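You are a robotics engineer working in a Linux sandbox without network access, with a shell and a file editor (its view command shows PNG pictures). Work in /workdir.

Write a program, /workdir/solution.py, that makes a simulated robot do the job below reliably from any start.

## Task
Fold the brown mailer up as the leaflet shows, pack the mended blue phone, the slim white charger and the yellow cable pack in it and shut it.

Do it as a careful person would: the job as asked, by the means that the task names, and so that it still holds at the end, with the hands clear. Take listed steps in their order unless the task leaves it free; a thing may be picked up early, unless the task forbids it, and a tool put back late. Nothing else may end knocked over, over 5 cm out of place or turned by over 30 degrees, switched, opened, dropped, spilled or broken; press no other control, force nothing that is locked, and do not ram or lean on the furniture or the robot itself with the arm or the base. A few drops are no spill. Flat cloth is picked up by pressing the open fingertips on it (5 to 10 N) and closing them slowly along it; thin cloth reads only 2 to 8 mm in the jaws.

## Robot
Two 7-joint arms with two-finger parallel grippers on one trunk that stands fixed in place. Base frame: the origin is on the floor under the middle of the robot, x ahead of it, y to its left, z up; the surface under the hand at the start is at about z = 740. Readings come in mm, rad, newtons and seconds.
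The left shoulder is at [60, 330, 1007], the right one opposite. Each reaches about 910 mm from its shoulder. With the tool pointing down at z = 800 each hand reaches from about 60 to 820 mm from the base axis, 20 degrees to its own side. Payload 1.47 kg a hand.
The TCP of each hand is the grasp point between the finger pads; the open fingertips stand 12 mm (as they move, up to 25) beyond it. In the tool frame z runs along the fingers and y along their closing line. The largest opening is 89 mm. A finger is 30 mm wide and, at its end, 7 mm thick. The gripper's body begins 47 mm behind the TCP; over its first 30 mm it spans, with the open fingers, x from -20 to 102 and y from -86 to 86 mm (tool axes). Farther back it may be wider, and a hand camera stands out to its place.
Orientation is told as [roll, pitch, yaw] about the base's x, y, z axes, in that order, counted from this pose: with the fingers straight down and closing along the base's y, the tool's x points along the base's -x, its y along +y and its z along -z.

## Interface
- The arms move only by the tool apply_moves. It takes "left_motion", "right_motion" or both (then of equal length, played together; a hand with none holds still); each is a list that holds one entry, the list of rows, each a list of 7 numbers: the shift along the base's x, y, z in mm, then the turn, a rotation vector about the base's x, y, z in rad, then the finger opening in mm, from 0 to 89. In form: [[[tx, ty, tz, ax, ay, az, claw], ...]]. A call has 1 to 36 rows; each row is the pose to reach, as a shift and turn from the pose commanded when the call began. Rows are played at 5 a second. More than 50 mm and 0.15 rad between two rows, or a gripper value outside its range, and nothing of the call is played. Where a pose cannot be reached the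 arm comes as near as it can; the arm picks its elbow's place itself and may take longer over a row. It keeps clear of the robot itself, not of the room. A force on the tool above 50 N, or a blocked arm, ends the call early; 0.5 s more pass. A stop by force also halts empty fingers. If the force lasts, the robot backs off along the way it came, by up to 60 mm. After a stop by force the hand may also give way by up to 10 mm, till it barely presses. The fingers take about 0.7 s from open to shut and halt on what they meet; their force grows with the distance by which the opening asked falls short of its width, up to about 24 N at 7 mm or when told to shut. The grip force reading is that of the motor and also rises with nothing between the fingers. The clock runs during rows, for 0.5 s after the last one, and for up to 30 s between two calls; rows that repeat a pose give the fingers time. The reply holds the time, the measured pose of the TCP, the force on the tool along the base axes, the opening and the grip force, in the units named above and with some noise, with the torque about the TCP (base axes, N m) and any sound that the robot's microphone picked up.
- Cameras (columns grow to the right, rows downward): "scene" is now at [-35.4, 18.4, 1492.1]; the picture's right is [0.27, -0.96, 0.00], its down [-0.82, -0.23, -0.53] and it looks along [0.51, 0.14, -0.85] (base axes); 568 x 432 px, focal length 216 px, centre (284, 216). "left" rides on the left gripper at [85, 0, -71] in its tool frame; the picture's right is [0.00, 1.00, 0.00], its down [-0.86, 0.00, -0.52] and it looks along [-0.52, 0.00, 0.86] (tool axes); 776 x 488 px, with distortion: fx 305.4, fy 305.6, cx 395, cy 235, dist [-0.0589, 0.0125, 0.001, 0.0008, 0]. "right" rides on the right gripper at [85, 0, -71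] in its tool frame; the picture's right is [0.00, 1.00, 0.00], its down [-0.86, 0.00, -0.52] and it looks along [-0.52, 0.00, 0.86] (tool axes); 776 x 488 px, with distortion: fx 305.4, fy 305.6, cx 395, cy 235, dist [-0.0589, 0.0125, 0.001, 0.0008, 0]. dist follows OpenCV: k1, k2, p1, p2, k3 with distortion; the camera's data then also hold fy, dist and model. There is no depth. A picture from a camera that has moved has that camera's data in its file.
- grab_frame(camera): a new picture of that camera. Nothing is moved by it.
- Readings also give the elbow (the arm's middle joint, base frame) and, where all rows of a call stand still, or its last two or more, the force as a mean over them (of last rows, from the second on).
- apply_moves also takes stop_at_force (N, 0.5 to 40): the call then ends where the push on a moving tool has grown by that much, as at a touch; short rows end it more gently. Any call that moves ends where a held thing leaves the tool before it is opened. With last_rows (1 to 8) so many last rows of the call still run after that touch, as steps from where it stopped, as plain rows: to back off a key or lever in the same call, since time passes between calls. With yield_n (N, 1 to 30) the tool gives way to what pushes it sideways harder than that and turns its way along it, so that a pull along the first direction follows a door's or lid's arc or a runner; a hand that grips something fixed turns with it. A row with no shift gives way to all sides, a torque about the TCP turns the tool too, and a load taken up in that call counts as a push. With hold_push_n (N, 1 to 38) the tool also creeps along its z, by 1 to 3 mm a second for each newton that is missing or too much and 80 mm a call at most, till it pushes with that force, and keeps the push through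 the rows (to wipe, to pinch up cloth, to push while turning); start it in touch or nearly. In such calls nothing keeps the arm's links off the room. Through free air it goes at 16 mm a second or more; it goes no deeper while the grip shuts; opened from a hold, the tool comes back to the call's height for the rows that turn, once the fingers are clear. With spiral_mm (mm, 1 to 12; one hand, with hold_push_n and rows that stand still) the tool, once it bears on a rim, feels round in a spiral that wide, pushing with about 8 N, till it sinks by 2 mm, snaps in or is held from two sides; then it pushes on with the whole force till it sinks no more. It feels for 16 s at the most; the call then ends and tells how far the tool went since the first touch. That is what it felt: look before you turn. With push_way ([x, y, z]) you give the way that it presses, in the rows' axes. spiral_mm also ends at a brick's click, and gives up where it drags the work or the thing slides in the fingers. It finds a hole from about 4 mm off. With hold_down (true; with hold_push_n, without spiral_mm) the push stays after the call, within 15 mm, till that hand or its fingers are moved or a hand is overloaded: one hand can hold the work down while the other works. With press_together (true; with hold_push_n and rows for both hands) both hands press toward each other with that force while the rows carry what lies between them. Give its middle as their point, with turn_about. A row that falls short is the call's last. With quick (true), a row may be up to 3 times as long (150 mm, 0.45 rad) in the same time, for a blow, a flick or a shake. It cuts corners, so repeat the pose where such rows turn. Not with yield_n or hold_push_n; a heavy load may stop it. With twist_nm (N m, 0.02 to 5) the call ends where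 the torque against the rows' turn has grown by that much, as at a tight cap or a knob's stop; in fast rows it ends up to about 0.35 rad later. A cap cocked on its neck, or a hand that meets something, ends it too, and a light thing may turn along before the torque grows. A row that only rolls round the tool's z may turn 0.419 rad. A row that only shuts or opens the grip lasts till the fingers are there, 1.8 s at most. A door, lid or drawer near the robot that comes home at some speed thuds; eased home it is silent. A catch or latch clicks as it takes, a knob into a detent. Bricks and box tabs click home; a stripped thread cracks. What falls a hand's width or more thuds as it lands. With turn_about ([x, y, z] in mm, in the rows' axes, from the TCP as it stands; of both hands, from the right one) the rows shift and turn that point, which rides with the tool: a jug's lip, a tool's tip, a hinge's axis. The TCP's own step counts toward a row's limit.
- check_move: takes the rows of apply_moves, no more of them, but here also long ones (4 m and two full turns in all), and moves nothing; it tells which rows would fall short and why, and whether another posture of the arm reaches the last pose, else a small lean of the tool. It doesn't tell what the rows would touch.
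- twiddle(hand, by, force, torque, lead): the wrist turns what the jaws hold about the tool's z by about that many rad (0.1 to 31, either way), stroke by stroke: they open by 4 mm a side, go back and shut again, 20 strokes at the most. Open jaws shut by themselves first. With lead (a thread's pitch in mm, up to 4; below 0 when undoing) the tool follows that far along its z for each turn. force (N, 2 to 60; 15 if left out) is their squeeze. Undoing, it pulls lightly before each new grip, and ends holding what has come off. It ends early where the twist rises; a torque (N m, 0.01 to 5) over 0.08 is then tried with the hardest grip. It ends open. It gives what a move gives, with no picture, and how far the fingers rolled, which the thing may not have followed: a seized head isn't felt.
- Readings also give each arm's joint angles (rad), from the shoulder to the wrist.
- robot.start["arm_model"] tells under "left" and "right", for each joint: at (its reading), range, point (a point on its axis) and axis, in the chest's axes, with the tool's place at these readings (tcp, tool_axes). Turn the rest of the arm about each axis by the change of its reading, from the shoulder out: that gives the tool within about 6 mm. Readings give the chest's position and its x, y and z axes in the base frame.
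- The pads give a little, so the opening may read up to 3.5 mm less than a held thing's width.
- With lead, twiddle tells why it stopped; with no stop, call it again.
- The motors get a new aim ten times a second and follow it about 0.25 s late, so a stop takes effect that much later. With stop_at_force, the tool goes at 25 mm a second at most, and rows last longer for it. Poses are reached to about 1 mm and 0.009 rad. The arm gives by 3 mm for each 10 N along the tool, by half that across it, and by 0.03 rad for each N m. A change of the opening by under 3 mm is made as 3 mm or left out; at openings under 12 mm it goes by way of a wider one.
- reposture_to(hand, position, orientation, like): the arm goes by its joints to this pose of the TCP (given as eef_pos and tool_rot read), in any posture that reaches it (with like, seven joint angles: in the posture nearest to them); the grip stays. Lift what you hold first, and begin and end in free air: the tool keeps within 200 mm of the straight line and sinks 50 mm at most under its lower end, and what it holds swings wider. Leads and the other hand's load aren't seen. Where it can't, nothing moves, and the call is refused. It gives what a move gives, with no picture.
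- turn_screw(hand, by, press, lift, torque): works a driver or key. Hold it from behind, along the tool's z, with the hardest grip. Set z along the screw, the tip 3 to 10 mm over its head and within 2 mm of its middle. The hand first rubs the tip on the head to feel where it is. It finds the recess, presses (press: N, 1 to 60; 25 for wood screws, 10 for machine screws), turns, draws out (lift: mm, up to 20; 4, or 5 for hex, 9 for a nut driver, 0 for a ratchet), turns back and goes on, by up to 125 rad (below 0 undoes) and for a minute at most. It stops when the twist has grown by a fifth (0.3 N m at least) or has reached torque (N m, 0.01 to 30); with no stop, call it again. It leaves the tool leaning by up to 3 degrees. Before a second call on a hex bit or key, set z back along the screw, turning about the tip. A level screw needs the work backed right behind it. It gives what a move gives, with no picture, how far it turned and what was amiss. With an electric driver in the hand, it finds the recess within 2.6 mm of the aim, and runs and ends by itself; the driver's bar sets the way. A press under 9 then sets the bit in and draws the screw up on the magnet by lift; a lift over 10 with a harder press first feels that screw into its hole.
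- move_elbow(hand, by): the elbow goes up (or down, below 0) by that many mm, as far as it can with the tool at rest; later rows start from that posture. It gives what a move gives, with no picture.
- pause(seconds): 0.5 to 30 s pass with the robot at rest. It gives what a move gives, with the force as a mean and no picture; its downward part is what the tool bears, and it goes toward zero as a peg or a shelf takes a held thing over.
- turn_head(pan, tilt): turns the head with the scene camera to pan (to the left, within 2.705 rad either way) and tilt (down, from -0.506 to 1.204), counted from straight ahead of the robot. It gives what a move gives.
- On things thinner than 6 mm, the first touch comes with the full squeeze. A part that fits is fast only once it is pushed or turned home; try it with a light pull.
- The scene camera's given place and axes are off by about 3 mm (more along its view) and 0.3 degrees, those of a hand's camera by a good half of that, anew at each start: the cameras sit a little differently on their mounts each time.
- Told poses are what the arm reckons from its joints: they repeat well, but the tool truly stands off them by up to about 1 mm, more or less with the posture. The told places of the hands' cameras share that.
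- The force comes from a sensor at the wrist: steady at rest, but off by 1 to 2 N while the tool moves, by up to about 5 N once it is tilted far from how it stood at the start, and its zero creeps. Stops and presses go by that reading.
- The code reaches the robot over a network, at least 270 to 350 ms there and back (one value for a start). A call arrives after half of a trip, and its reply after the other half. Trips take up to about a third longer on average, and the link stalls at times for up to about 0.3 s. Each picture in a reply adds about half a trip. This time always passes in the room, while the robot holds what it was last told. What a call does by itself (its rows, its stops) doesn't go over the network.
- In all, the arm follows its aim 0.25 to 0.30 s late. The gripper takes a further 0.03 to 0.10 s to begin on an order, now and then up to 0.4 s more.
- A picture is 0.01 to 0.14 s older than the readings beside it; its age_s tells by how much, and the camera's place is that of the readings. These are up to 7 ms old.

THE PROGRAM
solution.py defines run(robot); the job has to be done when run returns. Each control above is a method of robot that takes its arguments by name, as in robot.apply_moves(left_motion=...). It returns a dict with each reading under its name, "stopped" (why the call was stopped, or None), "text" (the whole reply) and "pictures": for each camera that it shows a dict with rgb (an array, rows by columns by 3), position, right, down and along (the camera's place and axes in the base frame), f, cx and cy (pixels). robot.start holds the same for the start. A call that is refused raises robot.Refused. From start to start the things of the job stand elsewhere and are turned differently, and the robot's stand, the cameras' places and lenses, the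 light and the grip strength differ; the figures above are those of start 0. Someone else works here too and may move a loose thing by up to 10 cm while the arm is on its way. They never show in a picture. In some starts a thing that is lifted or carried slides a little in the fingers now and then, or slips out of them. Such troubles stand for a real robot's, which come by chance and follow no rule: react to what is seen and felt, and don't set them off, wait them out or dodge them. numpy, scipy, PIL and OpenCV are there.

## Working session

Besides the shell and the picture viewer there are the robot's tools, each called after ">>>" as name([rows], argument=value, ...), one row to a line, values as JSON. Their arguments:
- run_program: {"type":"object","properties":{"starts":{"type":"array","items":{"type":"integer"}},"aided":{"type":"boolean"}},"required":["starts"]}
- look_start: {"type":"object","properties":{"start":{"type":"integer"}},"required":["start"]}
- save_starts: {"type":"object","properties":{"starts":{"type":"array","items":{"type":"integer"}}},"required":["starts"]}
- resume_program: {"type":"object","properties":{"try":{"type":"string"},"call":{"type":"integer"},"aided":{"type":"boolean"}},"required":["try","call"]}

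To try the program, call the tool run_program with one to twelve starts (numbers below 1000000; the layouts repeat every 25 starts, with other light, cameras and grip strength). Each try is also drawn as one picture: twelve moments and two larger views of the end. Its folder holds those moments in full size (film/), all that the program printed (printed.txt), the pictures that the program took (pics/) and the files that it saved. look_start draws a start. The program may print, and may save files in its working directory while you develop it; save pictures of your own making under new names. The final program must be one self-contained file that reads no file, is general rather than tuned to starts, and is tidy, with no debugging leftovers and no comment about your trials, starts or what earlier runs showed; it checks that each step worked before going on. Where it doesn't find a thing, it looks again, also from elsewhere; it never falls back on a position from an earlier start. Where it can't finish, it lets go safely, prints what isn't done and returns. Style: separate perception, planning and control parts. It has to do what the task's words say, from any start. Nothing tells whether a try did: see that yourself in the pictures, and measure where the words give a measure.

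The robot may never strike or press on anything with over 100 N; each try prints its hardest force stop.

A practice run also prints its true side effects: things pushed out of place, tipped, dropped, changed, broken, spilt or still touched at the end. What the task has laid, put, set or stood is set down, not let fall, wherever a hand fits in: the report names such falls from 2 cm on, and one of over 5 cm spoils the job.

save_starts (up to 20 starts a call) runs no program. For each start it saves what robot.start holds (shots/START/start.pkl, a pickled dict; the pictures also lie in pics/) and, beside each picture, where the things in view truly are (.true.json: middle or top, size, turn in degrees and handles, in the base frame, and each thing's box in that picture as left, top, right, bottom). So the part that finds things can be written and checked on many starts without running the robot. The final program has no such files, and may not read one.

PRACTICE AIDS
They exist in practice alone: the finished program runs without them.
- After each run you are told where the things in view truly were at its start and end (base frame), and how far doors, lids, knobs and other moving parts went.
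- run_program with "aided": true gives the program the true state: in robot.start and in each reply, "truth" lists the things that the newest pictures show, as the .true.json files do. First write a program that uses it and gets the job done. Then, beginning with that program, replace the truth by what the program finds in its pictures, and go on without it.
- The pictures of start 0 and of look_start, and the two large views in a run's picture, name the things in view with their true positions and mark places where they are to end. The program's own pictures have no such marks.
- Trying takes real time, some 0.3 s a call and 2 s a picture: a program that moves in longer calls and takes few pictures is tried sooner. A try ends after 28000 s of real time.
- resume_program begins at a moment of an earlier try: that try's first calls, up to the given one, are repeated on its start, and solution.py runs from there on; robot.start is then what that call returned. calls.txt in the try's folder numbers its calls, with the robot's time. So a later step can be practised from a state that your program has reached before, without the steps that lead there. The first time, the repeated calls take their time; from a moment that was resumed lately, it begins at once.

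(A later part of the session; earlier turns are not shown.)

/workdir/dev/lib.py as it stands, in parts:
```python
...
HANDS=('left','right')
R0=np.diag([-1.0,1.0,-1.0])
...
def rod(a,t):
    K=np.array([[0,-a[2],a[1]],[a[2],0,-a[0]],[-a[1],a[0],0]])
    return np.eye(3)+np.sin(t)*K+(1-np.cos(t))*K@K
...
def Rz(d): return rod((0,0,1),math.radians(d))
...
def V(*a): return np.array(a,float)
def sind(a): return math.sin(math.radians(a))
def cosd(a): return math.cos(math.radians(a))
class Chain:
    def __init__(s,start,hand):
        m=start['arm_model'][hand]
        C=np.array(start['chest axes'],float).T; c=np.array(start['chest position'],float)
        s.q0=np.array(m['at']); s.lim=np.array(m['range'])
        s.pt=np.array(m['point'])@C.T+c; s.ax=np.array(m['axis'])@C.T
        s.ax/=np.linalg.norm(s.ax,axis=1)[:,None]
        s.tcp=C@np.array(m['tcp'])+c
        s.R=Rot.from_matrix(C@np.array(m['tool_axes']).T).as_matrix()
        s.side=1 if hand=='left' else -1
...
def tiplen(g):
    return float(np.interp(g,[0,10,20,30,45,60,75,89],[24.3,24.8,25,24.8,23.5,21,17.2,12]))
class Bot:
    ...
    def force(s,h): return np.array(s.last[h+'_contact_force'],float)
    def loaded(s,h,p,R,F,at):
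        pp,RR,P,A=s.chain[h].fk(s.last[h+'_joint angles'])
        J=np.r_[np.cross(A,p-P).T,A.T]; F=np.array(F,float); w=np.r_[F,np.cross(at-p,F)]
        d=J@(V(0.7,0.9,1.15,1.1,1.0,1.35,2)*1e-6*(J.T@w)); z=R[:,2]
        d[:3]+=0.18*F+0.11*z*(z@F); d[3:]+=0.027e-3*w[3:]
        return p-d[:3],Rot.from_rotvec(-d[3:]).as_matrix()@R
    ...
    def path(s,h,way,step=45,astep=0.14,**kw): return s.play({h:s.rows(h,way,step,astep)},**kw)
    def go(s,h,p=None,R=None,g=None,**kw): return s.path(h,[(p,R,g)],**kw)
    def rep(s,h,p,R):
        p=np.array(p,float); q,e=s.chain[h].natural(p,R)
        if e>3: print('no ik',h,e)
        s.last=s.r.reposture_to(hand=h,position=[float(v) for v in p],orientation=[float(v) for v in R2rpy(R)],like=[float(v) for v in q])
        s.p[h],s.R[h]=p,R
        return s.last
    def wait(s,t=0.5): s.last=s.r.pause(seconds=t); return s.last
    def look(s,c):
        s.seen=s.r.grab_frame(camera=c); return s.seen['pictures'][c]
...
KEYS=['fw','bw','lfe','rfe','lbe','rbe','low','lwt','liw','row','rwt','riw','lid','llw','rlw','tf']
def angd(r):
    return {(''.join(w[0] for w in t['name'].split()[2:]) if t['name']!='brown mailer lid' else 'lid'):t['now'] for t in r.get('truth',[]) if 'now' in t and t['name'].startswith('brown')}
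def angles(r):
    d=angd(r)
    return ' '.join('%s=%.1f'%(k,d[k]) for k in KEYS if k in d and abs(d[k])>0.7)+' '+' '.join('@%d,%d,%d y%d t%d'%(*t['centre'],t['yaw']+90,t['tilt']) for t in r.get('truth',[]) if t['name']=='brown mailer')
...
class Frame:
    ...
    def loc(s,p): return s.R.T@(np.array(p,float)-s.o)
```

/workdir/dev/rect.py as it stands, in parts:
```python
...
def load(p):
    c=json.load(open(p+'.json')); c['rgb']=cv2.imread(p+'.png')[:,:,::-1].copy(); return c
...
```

View /tmp/r.png

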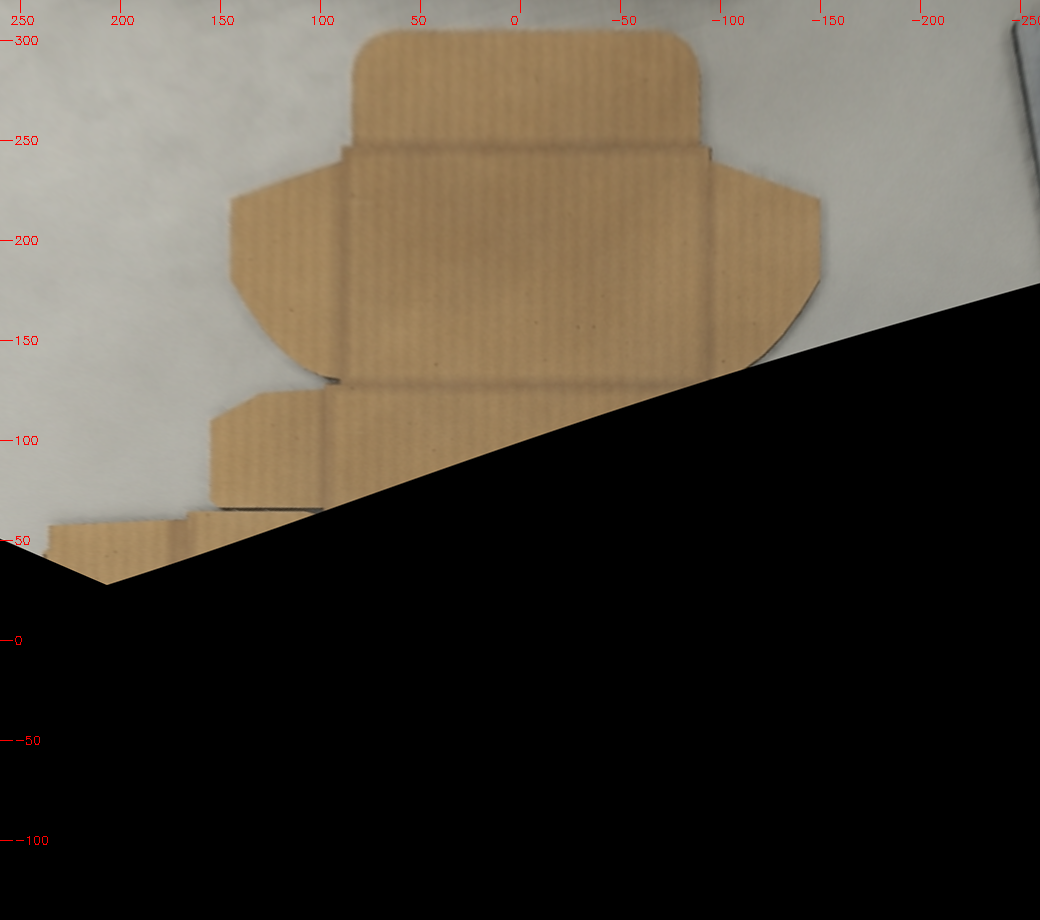

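```bash
cd /workdir; cat > dev/st.py <<'EOF'
U,Vv,W=V(1,0,0),V(0,1,0),V(0,0,1)
def unit(a): a=np.array(a,float); return a/np.linalg.norm(a)
class Job:
    def __init__(s,robot,start=0):
        model=None if 'arm_model' in robot.start else pickle.load(open('/workdir/shots/%d/start.pkl'%start,'rb'))
        s.b=Bot(robot,model); s.locate()
    def locate(s):
        s.b.look('scene'); T={t['name']:t for t in s.b.seen['truth']}
        if 'brown mailer' not in T:
            for c in HANDS:
                s.b.look(c); T.update({t['name']:t for t in s.b.seen['truth']})
        m=T['brown mailer']; s.F=Frame(m['centre'][0]+.0,m['centre'][1]+.0,(m['yaw']+90+180)%360-180); s.T=T
    def say(s,tag,h='left'):
        b=s.b; p,R=b.pose(h); print(tag,h[0],s.F.loc(p+tiplen(b.g[h])*R[:,2]),'F',s.F.R.T@b.force(h),angles(b.last),(b.last['stopped'] or '')[:70])
    def all(s,tag):
        d={}
        for c in ('left','right','scene'): s.b.look(c); d.update(angd(s.b.seen))
        print(tag,'ALL',' '.join('%s=%.1f'%(k,d[k]) for k in KEYS if k in d and abs(d[k])>0.7),angles(s.b.seen).split('@')[-1]); return d
    def att(s,yaw,lu=0,lv=0):
        """tool attitude: yaw in the mailer frame, top leaning toward +u and +v"""
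        a=math.hypot(lu,lv)
        T=rod(unit([-lv,lu,0]),math.radians(a)) if a>1e-6 else np.eye(3)
        return s.F.R@T@Rz(yaw)@R0
    def at(s,pt,R,g=0,x=0,y=0): return s.F.p(pt)-R@V(x,y,tiplen(g)),R,g
    def against(s,pt,n,R,g=0):
        n=unit(n); m=R.T@s.F.R@n
        return s.at(np.array(pt,float)+n*(15*abs(m[0])+(g/2+7)*abs(m[1])),R,g)
    def shift(s,h,d,**kw): return s.b.go(h,s.b.p[h]+s.F.R@np.array(d,float),**kw)
    def hold(s,h,u,v,R,force=30,w=3):
        b=s.b
        b.path(h,[s.against((u,v,w+30),W,R),s.against((u,v,w+4),W,R)+(12,)])
        b.path(h,[s.against((u,v,w-4),W,R)],stop_at_force=3,step=0.8)
        b.go(h,*b.loaded(h,b.p[h],R,V(0,0,force),s.F.p(u,v,w)),step=3)
        b.path(h,[(None,None,None)]*3,hold_push_n=force,push_way=[0,0,-1],hold_down=True)
    def unhold(s,h):
        b=s.b; p,R=b.pose(h); b.path(h,[(p,None,None,4),(p+V(0,0,12),None,None,6)])
    def turn(s,h,p,R,g=None):
        b=s.b; top=V(*b.p[h][:2],max(b.p[h][2],1060))
        b.go(h,top,g=g); b.rep(h,V(p[0],p[1],max(p[2],1060)),R); b.go(h,p)
    def pry(s,h,edge,R,g,finger,way,force,stops,push):
        """edge(a): where the fingertip's edge is when the flap is at a"""
        b=s.b; out=-unit(way(0))
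        def pose(pt): return s.at(pt,R,g,*finger)
        e=edge(0)+7*out
        b.path(h,[pose(e+W*25),pose(e+W*3)+(12,)]); b.path(h,[pose(e-W*4)],stop_at_force=2,step=0.7)
        z=s.F.loc(b.p[h]+R@V(*finger,tiplen(g)))[2]
        b.path(h,[pose(edge(0)+1*out+W*(z-0.2))],step=2)
        b.path(h,[(None,None,None)]*8,hold_push_n=force,push_way=list(s.F.R@way(0))); s.say('edge',h)
        for a0,a1 in zip(stops,stops[1:]):
            p=b.p[h]; n=max(3,int(np.linalg.norm(edge(a1)-edge(a0))/push))
            b.path(h,[(p+s.F.R@(edge(a)-edge(a0)),None,None) for a in np.linspace(a0,a1,n+1)[1:]],hold_push_n=force,push_way=list(s.F.R@way((a0+a1)/2))); s.say('pry %d'%a1,h)
    def back_wall(s):
        b=s.b; P,H='left','right'
        RH=s.att(0,-15,-42); RP=s.att(270,4)
        s.turn(P,*s.at((215,130,120),RP,60))
        b.path(H,[s.at((-35,-90,150),RH)]); s.hold(H,-35,-55,RH); s.say('hold',H); b.look('scene')
        def arc(a,r,v): return V(61.5+r*cosd(a)+1.5*sind(a),v,1.5+r*sind(a)-1.5*cosd(a))
        s.pry(P,lambda a:arc(a,173.5,103),RP,60,(-15,30),lambda a:unit([-cosd(a-5),-0.2,-sind(a-5)]),4.5,(0,8,22,38,52),4)
        s.shift(P,(25,10,8),step=6); s.say('free')
        R=s.att(180,0,48)
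        b.path(P,[s.at((200,200,150),RP,0),s.at((190,200,100),R),s.at((190,185,12),R),s.at((190,125,12),R)]); s.say('under')
        def push(a,r,v): return s.against(arc(a,r,v),(sind(a),0,-cosd(a)),R)
        def under(a,r,v): return s.at(arc(a,r,v)+V(15*sind(a),0,-24*cosd(a)),R)
        b.path(P,[under(a,133,125) for a in range(20,91,7)]); s.say(90)
        b.path(P,[push(a,133,125) for a in (97,104,110)]); s.say(110)
        b.path(P,[push(112,110,70),push(112,55,40),push(118,55,40)],step=15); s.say('wall')
        s.unhold(H); s.say('unheld'); b.path(H,[s.at((-90,-160,60),RH),s.at((-120,-260,200),RH)]); s.say('gone')
        for a,r in ((125,54),(132,53),(138,52),(144,52),(150,52)):
            b.path(P,[push(a,r,40)],step=3); s.say(a)
        b.wait(10); s.say('held')
        b.path(P,[push(a,52,40) for a in range(145,94,-5)]); s.say('back')
        b.path(P,[s.at((110,60,60),R),s.at((130,200,120),R)]); s.all('back wall')
def run(robot):
    j=Job(robot); j.back_wall()
EOF
cat dev/lib.py dev/st.py > solution.py
```

```text
(no output)
```

>>> run_program(starts=[0], aided=true)

```text
start 0: the program ran to its end; ended at 86 s after 36 calls; force stops 0; side effects: none; picture: runs/030_start0/film.png
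truly, at the start (base frame, mm): brown mailer middle [423.0, 274.0, 741.0], turned -108.0 degrees; mended blue phone middle [585.0, -119.0, 754.0], turned 172.0 degrees; brown mailer inside top [427.0, 273.0, 743.0], turned -108.0 degrees; slim white charger middle [491.0, -106.0, 754.0], turned 172.0 degrees; yellow cable pack middle [406.0, -95.0, 754.0], turned 82.0 degrees; small job board middle [486.0, -106.0, 759.0], turned 82.0 degrees; brown mailer back wall middle [513.0, 246.0, 741.0], turned to -0.0 degrees (shut 90.0, open 0.0); brown mailer lid middle [601.0, 218.0, 741.0], turned to -0.0 degrees (shut 90.0, open 0.0); brown mailer right back ear middle [474.0, 125.0, 741.0], turned to 0.0 degrees (shut 90.0, open 0.0); brown mailer left back ear middle [550.0, 368.0, 741.0], turned to 0.0 degrees (shut 90.0, open 0.0); brown mailer right outer wall middle [383.0, 144.0, 741.0], turned to 0.0 degrees (shut 90.0, open 0.0); brown mailer left outer wall middle [464.0, 404.0, 741.0], turned to 0.0 degrees (shut 90.0, open 0.0); brown mailer front wall middle [334.0, 302.0, 741.0], turned to 0.0 degrees (shut 90.0, open 0.0); brown mailer right inner wall middle [361.0, 77.0, 741.0], turned to 0.0 degrees (shut 90.0, open 0.0); brown mailer right lid wing middle [567.0, 107.0, 741.0], turned to 0.0 degrees (shut 90.0, open 0.0); brown mailer left lid wing middle [637.0, 329.0, 741.0], turned to 0.0 degrees (shut 90.0, open 0.0)
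truly, at the end (base frame, mm): brown mailer middle [423.0, 274.0, 742.0], turned -107.0 degrees; mended blue phone middle [585.0, -119.0, 754.0], turned 172.0 degrees; brown mailer inside top [427.0, 273.0, 743.0], turned -107.0 degrees; slim white charger middle [491.0, -106.0, 754.0], turned 172.0 degrees; yellow cable pack middle [406.0, -95.0, 754.0], turned 82.0 degrees; brown mailer left back ear middle [550.0, 368.0, 742.0], turned to -0.0 degrees (shut 90.0, open 0.0); brown mailer left lid wing middle [637.0, 329.0, 742.0], turned to 1.0 degrees (shut 90.0, open 0.0); brown mailer left inner wall middle [486.0, 472.0, 742.0], turned to -0.0 degrees (shut 90.0, open 0.0); brown mailer left wall top middle [475.0, 438.0, 742.0], turned to -0.0 degrees (shut 90.0, open 0.0); brown mailer left outer wall middle [464.0, 404.0, 742.0], turned to 0.0 degrees (shut 90.0, open 0.0); brown mailer back wall middle [513.0, 246.0, 742.0], turned to 0.1 degrees (shut 90.0, open 0.0); brown mailer right inner wall middle [361.0, 77.0, 742.0], turned to -0.0 degrees (shut 90.0, open 0.0); brown mailer lid middle [601.0, 218.0, 742.0], turned to -0.2 degrees (shut 90.0, open 0.0); brown mailer right front ear middle [297.0, 181.0, 742.0], turned to 0.1 degrees (shut 90.0, open 0.0); brown mailer right wall top middle [372.0, 110.0, 742.0], turned to -0.0 degrees (shut 90.0, open 0.0); brown mailer left front ear middle [373.0, 424.0, 742.0], turned to 0.0 degrees (shut 90.0, open 0.0)
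truly, parts that move: brown mailer back wall turns from 90 (shut) to 0 (open) degrees: -0 at the start, -0 to 5.4 on the way, 0.1 at the end; brown mailer lid turns from 90 (shut) to 0 (open) degrees: -0 at the start, -0.3 to 4 on the way, -0.2 at the end; brown mailer right back ear turns from 90 (shut) to 0 (open) degrees: 0 at the start, 0 to 0 on the way, -0 at the end; brown mailer left back ear turns from 90 (shut) to 0 (open) degrees: 0 at the start, 0 to 0 on the way, -0 at the end; brown mailer right outer wall turns from 90 (shut) to 0 (open) degrees: 0 at the start, 0 to 0.1 on the way, 0.1 at the end; brown mailer left outer wall turns from 90 (shut) to 0 (open) degrees: 0 at the start, 0 to 0 on the way, 0 at the end; brown mailer front wall turns from 90 (shut) to 0 (open) degrees: 0 at the start, 0 to 0.2 on the way, 0.2 at the end; brown mailer right inner wall turns from 90 (shut) to 0 (open) degrees: 0 at the start, 0 to 0 on the way, -0 at the end
hold r [-34.8 -55.6   7. ] F [ 1.5  1.9 30.1]  @423,274,741 y-18 t0 
edge l [205.5 118.2   3. ] F [ 3.2  2.  -0.2]  @423,274,741 y-17 t0 
pry 8 l [203.6 118.2  26.1] F [ 3.2  1.1 -0.3] bw=5.4 lid=4.0 llw=0.9 @423,274,741 y-17 t0 
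pry 22 l [190.8 116.8  66.9] F [-0.4 -0.1 -0.4] llw=1.0 @423,274,741 y-17 t0 
pry 38 l [144.  112.7  98. ] F [-0.5 -0.1  0. ] llw=1.0 @423,274,741 y-17 t0 
pry 52 l [ 97.3 108.7 114. ] F [-0.3 -0.1 -0.2] llw=1.0 @423,274,741 y-17 t0 
free l [121.9 118.5 121.8] F [-0.3 -0.5 -0.2] llw=1.0 @423,274,741 y-17 t0 
under l [191.  124.7  11.4] F [-1.3  0.   0. ] llw=1.0 @423,274,741 y-17 t0 
90 l [ 78.4 124.8 133.9] F [-1.1 -0.1  0. ]  @423,274,741 y-17 t0 
110 l [ 32.3 125.5 132.7] F [-0.9  0.   0. ]  @423,274,741 y-17 t0 
wall l [51.  40.3 57.8] F [-1.2 -0.1 -0.3]  @423,274,741 y-17 t0 
unheld l [51.  40.3 57.8] F [-1.1  0.1 -0.1]  @423,274,742 y-17 t0 
gone l [51.2 40.6 57.8] F [-0.7 -0.2 -0.1] llw=1.0 @423,274,742 y-17 t0 
125 l [43.6 39.8 54.8] F [-1.5  0.   0. ] llw=1.0 @423,274,742 y-17 t0 
132 l [37.8 39.2 51.3] F [-1.2  0.   0.2] llw=1.0 @423,274,742 y-17 t0 
138 l [32.6 39.4 47.4] F [-0.8 -0.2 -0.1] llw=1.0 @423,274,742 y-17 t0 
144 l [27.3 39.  44. ] F [-1.1  0.2 -0.2] llw=1.0 @423,274,742 y-17 t0 
150 l [23.6 40.5 39.3] F [-1.   0.2 -0.2] llw=1.0 @423,274,742 y-17 t0 
held l [23.7 40.5 39.4] F [-1.2 -0.1  0. ] llw=1.0 @423,274,742 y-17 t0 
back l [73.6 40.  54.4] F [-1.4 -0.   0.2] llw=1.0 @423,274,742 y-17 t0 
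back wall ALL llw=1.0 423,274,742 y-17 t0
```

```bash
cd /workdir; ls; ls dev runs | head -80; wc -l dev/*.py; cat dev/lib.py
```

```text
dev
pics
runs
shots
solution.py
start0
dev:
base.py
e1.py
kin.py
lay.py
lib.py
mont.py
rect.py
st.py

runs:
003_start0
004_start0
005_start0
006_start0
007_start0
008_start0
009_start0
010_start0
011_start0
012_start0
013_start0
014_start0
015_start0
016_start0
017_start0
018_start0
019_start0
020_start0
021_start0
022_start0
023_start0
024_start0
025_start0
026_start0
027_start0
028_start0
029_start0
030_start0
   23 dev/base.py
   19 dev/e1.py
   37 dev/kin.py
   13 dev/lay.py
  143 dev/lib.py
   15 dev/mont.py
   15 dev/rect.py
   74 dev/st.py
  339 total
import math, pickle
import numpy as np, cv2
from scipy.spatial.transform import Rotation as Rot
HANDS=('left','right')
R0=np.diag([-1.0,1.0,-1.0])
TABLE=740.0
def rpy2R(rpy): return Rot.from_euler('xyz',rpy).as_matrix()@R0
def R2rpy(R): return Rot.from_matrix(R@R0.T).as_euler('xyz')
def rod(a,t):
    K=np.array([[0,-a[2],a[1]],[a[2],0,-a[0]],[-a[1],a[0],0]])
    return np.eye(3)+np.sin(t)*K+(1-np.cos(t))*K@K
def Rx(d): return rod((1,0,0),math.radians(d))
def Ry(d): return rod((0,1,0),math.radians(d))
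def Rz(d): return rod((0,0,1),math.radians(d))
def rotvec(R): return Rot.from_matrix(R).as_rotvec()
def V(*a): return np.array(a,float)
def sind(a): return math.sin(math.radians(a))
def cosd(a): return math.cos(math.radians(a))
class Chain:
    def __init__(s,start,hand):
        m=start['arm_model'][hand]
        C=np.array(start['chest axes'],float).T; c=np.array(start['chest position'],float)
        s.q0=np.array(m['at']); s.lim=np.array(m['range'])
        s.pt=np.array(m['point'])@C.T+c; s.ax=np.array(m['axis'])@C.T
        s.ax/=np.linalg.norm(s.ax,axis=1)[:,None]
        s.tcp=C@np.array(m['tcp'])+c
        s.R=Rot.from_matrix(C@np.array(m['tool_axes']).T).as_matrix()
        s.side=1 if hand=='left' else -1
    def fk(s,q):
        R=np.eye(3); t=np.zeros(3); P=[];A=[]
        for i in range(7):
            P.append(R@s.pt[i]+t); A.append(R@s.ax[i])
            Ri=rod(s.ax[i],q[i]-s.q0[i])
            t=R@(s.pt[i]-Ri@s.pt[i])+t; R=R@Ri
        return R@s.tcp+t,R@s.R,np.array(P),np.array(A)
    def ik(s,p,R,q,iters=60,wrap=False):
        q=np.array(q,float)
        for _ in range(iters):
            pp,RR,P,A=s.fk(q)
            e=np.r_[(p-pp)/300,rotvec(R@RR.T)]
            if np.abs(e).max()<1e-3: break
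            J=np.r_[np.cross(A,pp-P).T/300,A.T]
            dq=J.T@np.linalg.solve(J@J.T+1e-3*np.eye(6),e)
            q=q+dq*min(1,0.4/max(np.abs(dq).max(),1e-9))
            q7=(q[6]+np.pi)%(2*np.pi)-np.pi
            q=np.clip(q,s.lim[:,0]+0.05,s.lim[:,1]-0.05)
            if wrap: q[6]=q7
        pp,RR,P,A=s.fk(q)
        return q,np.linalg.norm(p-pp)+300*np.linalg.norm(rotvec(R@RR.T))
    def natural(s,p,R):
        w=p-247*R[:,2]; az=math.atan2(w[1]-s.pt[0][1],w[0]-s.pt[0][0])
        best=None
        for sw in (0,0.4,-0.4,0.8):
            q=V(-s.side*az+sw,0.3,-sw,1.7,0,1.3,0)
            RR=s.fk(q)[1]; q[6]=np.dot(rotvec(R@RR.T),s.fk(q)[3][6])
            q,e=s.ik(p,R,q,wrap=True)
            c=e+abs(sw)*0.5+20*max(0,abs(q[6])-2.85)
            if best is None or c<best[0]: best=(c,q,e)
            if c<1: break
        return best[1],best[2]
def tiplen(g):
    return float(np.interp(g,[0,10,20,30,45,60,75,89],[24.3,24.8,25,24.8,23.5,21,17.2,12]))
class Bot:
    def __init__(s,robot,model=None):
        s.r=robot; s.last=robot.start; s.p={};s.R={}
        s.chain={h:Chain(model or robot.start,h) for h in HANDS}
        s.g={h:min(89.,robot.start[h+'_finger_gap']) for h in HANDS}
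        for h in HANDS: s.sync(h)
    def pose(s,h): return np.array(s.last[h+'_eef_pos'],float),rpy2R(s.last[h+'_tool_rot'])
    def force(s,h): return np.array(s.last[h+'_contact_force'],float)
    def loaded(s,h,p,R,F,at):
        pp,RR,P,A=s.chain[h].fk(s.last[h+'_joint angles'])
        J=np.r_[np.cross(A,p-P).T,A.T]; F=np.array(F,float); w=np.r_[F,np.cross(at-p,F)]
        d=J@(V(0.7,0.9,1.15,1.1,1.0,1.35,2)*1e-6*(J.T@w)); z=R[:,2]
        d[:3]+=0.18*F+0.11*z*(z@F); d[3:]+=0.027e-3*w[3:]
        return p-d[:3],Rot.from_rotvec(-d[3:]).as_matrix()@R
    def sync(s,h): s.p[h],s.R[h]=s.pose(h)
    def rows(s,h,way,step=45,astep=0.14):
        p,R,g=s.p[h],s.R[h],s.g[h]; out=[]
        for w in way:
            p2,R2,g2=w[:3]
            p2=p if p2 is None else np.array(p2,float); R2=R if R2 is None else R2; g2=g if g2 is None else g2
            rv=rotvec(R2@R.T); st=w[3] if len(w)>3 else step
            n=max(1,int(np.ceil(max(np.linalg.norm(p2-p)/st,np.linalg.norm(rv)/astep))))
            for i in range(1,n+1): out.append((p+(p2-p)*i/n,Rot.from_rotvec(rv*i/n).as_matrix()@R,g+(g2-g)*i/n))
            p,R,g=p2,R2,g2
        return out
    def play(s,rows,**kw):
        n=max(len(r) for r in rows.values())
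        rows={h:r+[r[-1]]*(n-len(r)) for h,r in rows.items()}
        i=0
        while i<n:
            j=min(n,i+36)
            for h,r in rows.items():
                for k in range(i+1,j):
                    if np.linalg.norm(rotvec(r[k][1]@s.R[h].T))>2.9: j=k; break
            args={h+'_motion':[[[float(v) for v in (*(p-s.p[h]),*rotvec(R@s.R[h].T),min(89,max(0,g)))] for p,R,g in r[i:j]]] for h,r in rows.items()}
            s.last=s.r.apply_moves(**args,**kw)
            odd=[l for l in s.last['text'].split('\n') if 'reach' in l or 'short' in l or 'passed' in l]
            if odd: print('!!',odd)
            for h,r in rows.items():
                line=[(s.p[h],s.R[h],s.g[h])]+r[i:j]
                s.p[h],s.R[h],s.g[h]=r[j-1]
                p=s.pose(h)[0]
                if s.last['stopped'] and 'row\'s line' in s.last['stopped']:
                    best=None
                    for a,c in zip(line,line[1:]):
                        d=c[0]-a[0]; t=np.clip((p-a[0])@d/max(d@d,1e-9),-20 if a is line[0] else 0,1); q=a[0]+t*d
                        if best is None or np.linalg.norm(q-p)<best[0]: best=(np.linalg.norm(q-p),q,a,c,max(t,0))
                    _,s.p[h],a,c,t=best
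                    s.R[h]=Rot.from_rotvec(t*rotvec(c[1]@a[1].T)).as_matrix()@a[1]; s.g[h]=c[2]
                elif s.last['stopped'] or odd or 'yield_n' in kw: s.sync(h)
                elif 'hold_push_n' in kw: s.p[h]=s.loaded(h,p,s.R[h],s.force(h),p+20*s.R[h][:,2])[0]
                elif np.linalg.norm(s.force(h))<2.5:
                    d=p-s.p[h]; n_=np.linalg.norm(d)
                    if n_>1.0: s.p[h]=s.p[h]+d*(1-0.5/n_)
            if s.last['stopped'] or odd: break
            i=j
        return s.last
    def path(s,h,way,step=45,astep=0.14,**kw): return s.play({h:s.rows(h,way,step,astep)},**kw)
    def go(s,h,p=None,R=None,g=None,**kw): return s.path(h,[(p,R,g)],**kw)
    def rep(s,h,p,R):
        p=np.array(p,float); q,e=s.chain[h].natural(p,R)
        if e>3: print('no ik',h,e)
        s.last=s.r.reposture_to(hand=h,position=[float(v) for v in p],orientation=[float(v) for v in R2rpy(R)],like=[float(v) for v in q])
        s.p[h],s.R[h]=p,R
        return s.last
    def wait(s,t=0.5): s.last=s.r.pause(seconds=t); return s.last
    def look(s,c):
        s.seen=s.r.grab_frame(camera=c); return s.seen['pictures'][c]
def extra(r):
    return [l for l in r['text'].split('\n') if not (l.startswith(('t:','left_','right_','chest','head','taken')) or 'joints allow' in l)]
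KEYS=['fw','bw','lfe','rfe','lbe','rbe','low','lwt','liw','row','rwt','riw','lid','llw','rlw','tf']
def angd(r):
    return {(''.join(w[0] for w in t['name'].split()[2:]) if t['name']!='brown mailer lid' else 'lid'):t['now'] for t in r.get('truth',[]) if 'now' in t and t['name'].startswith('brown')}
def angles(r):
    d=angd(r)
    return ' '.join('%s=%.1f'%(k,d[k]) for k in KEYS if k in d and abs(d[k])>0.7)+' '+' '.join('@%d,%d,%d y%d t%d'%(*t['centre'],t['yaw']+90,t['tilt']) for t in r.get('truth',[]) if t['name']=='brown mailer')
np.set_printoptions(suppress=True,precision=1)
class Frame:
    def __init__(s,x,y,yaw): s.o=V(x,y,TABLE); s.R=Rz(yaw); s.yaw=yaw
    def p(s,*a): return s.o+s.R@np.array(a[0] if len(a)==1 else a,float)
    def loc(s,p): return s.R.T@(np.array(p,float)-s.o)
```

```bash
cd /workdir; cat dev/st.py; cat runs/030_start0/printed.txt | cut -c1-260 | tail -50
```

```text
U,Vv,W=V(1,0,0),V(0,1,0),V(0,0,1)
def unit(a): a=np.array(a,float); return a/np.linalg.norm(a)
class Job:
    def __init__(s,robot,start=0):
        model=None if 'arm_model' in robot.start else pickle.load(open('/workdir/shots/%d/start.pkl'%start,'rb'))
        s.b=Bot(robot,model); s.locate()
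    def locate(s):
        s.b.look('scene'); T={t['name']:t for t in s.b.seen['truth']}
        if 'brown mailer' not in T:
            for c in HANDS:
                s.b.look(c); T.update({t['name']:t for t in s.b.seen['truth']})
        m=T['brown mailer']; s.F=Frame(m['centre'][0]+.0,m['centre'][1]+.0,(m['yaw']+90+180)%360-180); s.T=T
    def say(s,tag,h='left'):
        b=s.b; p,R=b.pose(h); print(tag,h[0],s.F.loc(p+tiplen(b.g[h])*R[:,2]),'F',s.F.R.T@b.force(h),angles(b.last),(b.last['stopped'] or '')[:70])
    def all(s,tag):
        d={}
        for c in ('left','right','scene'): s.b.look(c); d.update(angd(s.b.seen))
        print(tag,'ALL',' '.join('%s=%.1f'%(k,d[k]) for k in KEYS if k in d and abs(d[k])>0.7),angles(s.b.seen).split('@')[-1]); return d
    def att(s,yaw,lu=0,lv=0):
        """tool attitude: yaw in the mailer frame, top leaning toward +u and +v"""
        a=math.hypot(lu,lv)
        T=rod(unit([-lv,lu,0]),math.radians(a)) if a>1e-6 else np.eye(3)
        return s.F.R@T@Rz(yaw)@R0
    def at(s,pt,R,g=0,x=0,y=0): return s.F.p(pt)-R@V(x,y,tiplen(g)),R,g
    def against(s,pt,n,R,g=0):
        n=unit(n); m=R.T@s.F.R@n
        return s.at(np.array(pt,float)+n*(15*abs(m[0])+(g/2+7)*abs(m[1])),R,g)
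    def shift(s,h,d,**kw): return s.b.go(h,s.b.p[h]+s.F.R@np.array(d,float),**kw)
    def hold(s,h,u,v,R,force=30,w=3):
        b=s.b
        b.path(h,[s.against((u,v,w+30),W,R),s.against((u,v,w+4),W,R)+(12,)])
        b.path(h,[s.against((u,v,w-4),W,R)],stop_at_force=3,step=0.8)
        b.go(h,*b.loaded(h,b.p[h],R,V(0,0,force),s.F.p(u,v,w)),step=3)
        b.path(h,[(None,None,None)]*3,hold_push_n=force,push_way=[0,0,-1],hold_down=True)
    def unhold(s,h):
        b=s.b; p,R=b.pose(h); b.path(h,[(p,None,None,4),(p+V(0,0,12),None,None,6)])
    def turn(s,h,p,R,g=None):
        b=s.b; top=V(*b.p[h][:2],max(b.p[h][2],1060))
        b.go(h,top,g=g); b.rep(h,V(p[0],p[1],max(p[2],1060)),R); b.go(h,p)
    def pry(s,h,edge,R,g,finger,way,force,stops,push):
        """edge(a): where the fingertip's edge is when the flap is at a"""
        b=s.b; out=-unit(way(0))
        def pose(pt): return s.at(pt,R,g,*finger)
        e=edge(0)+7*out
        b.path(h,[pose(e+W*25),pose(e+W*3)+(12,)]); b.path(h,[pose(e-W*4)],stop_at_force=2,step=0.7)
        z=s.F.loc(b.p[h]+R@V(*finger,tiplen(g)))[2]
        b.path(h,[pose(edge(0)+1*out+W*(z-0.2))],step=2)
        b.path(h,[(None,None,None)]*8,hold_push_n=force,push_way=list(s.F.R@way(0))); s.say('edge',h)
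        for a0,a1 in zip(stops,stops[1:]):
            p=b.p[h]; n=max(3,int(np.linalg.norm(edge(a1)-edge(a0))/push))
            b.path(h,[(p+s.F.R@(edge(a)-edge(a0)),None,None) for a in np.linspace(a0,a1,n+1)[1:]],hold_push_n=force,push_way=list(s.F.R@way((a0+a1)/2))); s.say('pry %d'%a1,h)
    def back_wall(s):
        b=s.b; P,H='left','right'
        RH=s.att(0,-15,-42); RP=s.att(270,4)
        s.turn(P,*s.at((215,130,120),RP,60))
        b.path(H,[s.at((-35,-90,150),RH)]); s.hold(H,-35,-55,RH); s.say('hold',H); b.look('scene')
        def arc(a,r,v): return V(61.5+r*cosd(a)+1.5*sind(a),v,1.5+r*sind(a)-1.5*cosd(a))
        s.pry(P,lambda a:arc(a,173.5,103),RP,60,(-15,30),lambda a:unit([-cosd(a-5),-0.2,-sind(a-5)]),4.5,(0,8,22,38,52),4)
        s.shift(P,(25,10,8),step=6); s.say('free')
        R=s.att(180,0,48)
        b.path(P,[s.at((200,200,150),RP,0),s.at((190,200,100),R),s.at((190,185,12),R),s.at((190,125,12),R)]); s.say('under')
        def push(a,r,v): return s.against(arc(a,r,v),(sind(a),0,-cosd(a)),R)
        def under(a,r,v): return s.at(arc(a,r,v)+V(15*sind(a),0,-24*cosd(a)),R)
        b.path(P,[under(a,133,125) for a in range(20,91,7)]); s.say(90)
        b.path(P,[push(a,133,125) for a in (97,104,110)]); s.say(110)
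        b.path(P,[push(112,110,70),push(112,55,40),push(118,55,40)],step=15); s.say('wall')
        s.unhold(H); s.say('unheld'); b.path(H,[s.at((-90,-160,60),RH),s.at((-120,-260,200),RH)]); s.say('gone')
        for a,r in ((125,54),(132,53),(138,52),(144,52),(150,52)):
            b.path(P,[push(a,r,40)],step=3); s.say(a)
        b.wait(10); s.say('held')
        b.path(P,[push(a,52,40) for a in range(145,94,-5)]); s.say('back')
        b.path(P,[s.at((110,60,60),R),s.at((130,200,120),R)]); s.all('back wall')
def run(robot):
    j=Job(robot); j.back_wall()
hold r [-34.8 -55.6   7. ] F [ 1.5  1.9 30.1]  @423,274,741 y-18 t0 
edge l [205.5 118.2   3. ] F [ 3.2  2.  -0.2]  @423,274,741 y-17 t0 
pry 8 l [203.6 118.2  26.1] F [ 3.2  1.1 -0.3] bw=5.4 lid=4.0 llw=0.9 @423,274,741 y-17 t0 
pry 22 l [190.8 116.8  66.9] F [-0.4 -0.1 -0.4] llw=1.0 @423,274,741 y-17 t0 
pry 38 l [144.  112.7  98. ] F [-0.5 -0.1  0. ] llw=1.0 @423,274,741 y-17 t0 
pry 52 l [ 97.3 108.7 114. ] F [-0.3 -0.1 -0.2] llw=1.0 @423,274,741 y-17 t0 
free l [121.9 118.5 121.8] F [-0.3 -0.5 -0.2] llw=1.0 @423,274,741 y-17 t0 
under l [191.  124.7  11.4] F [-1.3  0.   0. ] llw=1.0 @423,274,741 y-17 t0 
90 l [ 78.4 124.8 133.9] F [-1.1 -0.1  0. ]  @423,274,741 y-17 t0 
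110 l [ 32.3 125.5 132.7] F [-0.9  0.   0. ]  @423,274,741 y-17 t0 
wall l [51.  40.3 57.8] F [-1.2 -0.1 -0.3]  @423,274,741 y-17 t0 
unheld l [51.  40.3 57.8] F [-1.1  0.1 -0.1]  @423,274,742 y-17 t0 
gone l [51.2 40.6 57.8] F [-0.7 -0.2 -0.1] llw=1.0 @423,274,742 y-17 t0 
125 l [43.6 39.8 54.8] F [-1.5  0.   0. ] llw=1.0 @423,274,742 y-17 t0 
132 l [37.8 39.2 51.3] F [-1.2  0.   0.2] llw=1.0 @423,274,742 y-17 t0 
138 l [32.6 39.4 47.4] F [-0.8 -0.2 -0.1] llw=1.0 @423,274,742 y-17 t0 
144 l [27.3 39.  44. ] F [-1.1  0.2 -0.2] llw=1.0 @423,274,742 y-17 t0 
150 l [23.6 40.5 39.3] F [-1.   0.2 -0.2] llw=1.0 @423,274,742 y-17 t0 
held l [23.7 40.5 39.4] F [-1.2 -0.1  0. ] llw=1.0 @423,274,742 y-17 t0 
back l [73.6 40.  54.4] F [-1.4 -0.   0.2] llw=1.0 @423,274,742 y-17 t0 
back wall ALL llw=1.0 423,274,742 y-17 t0
```

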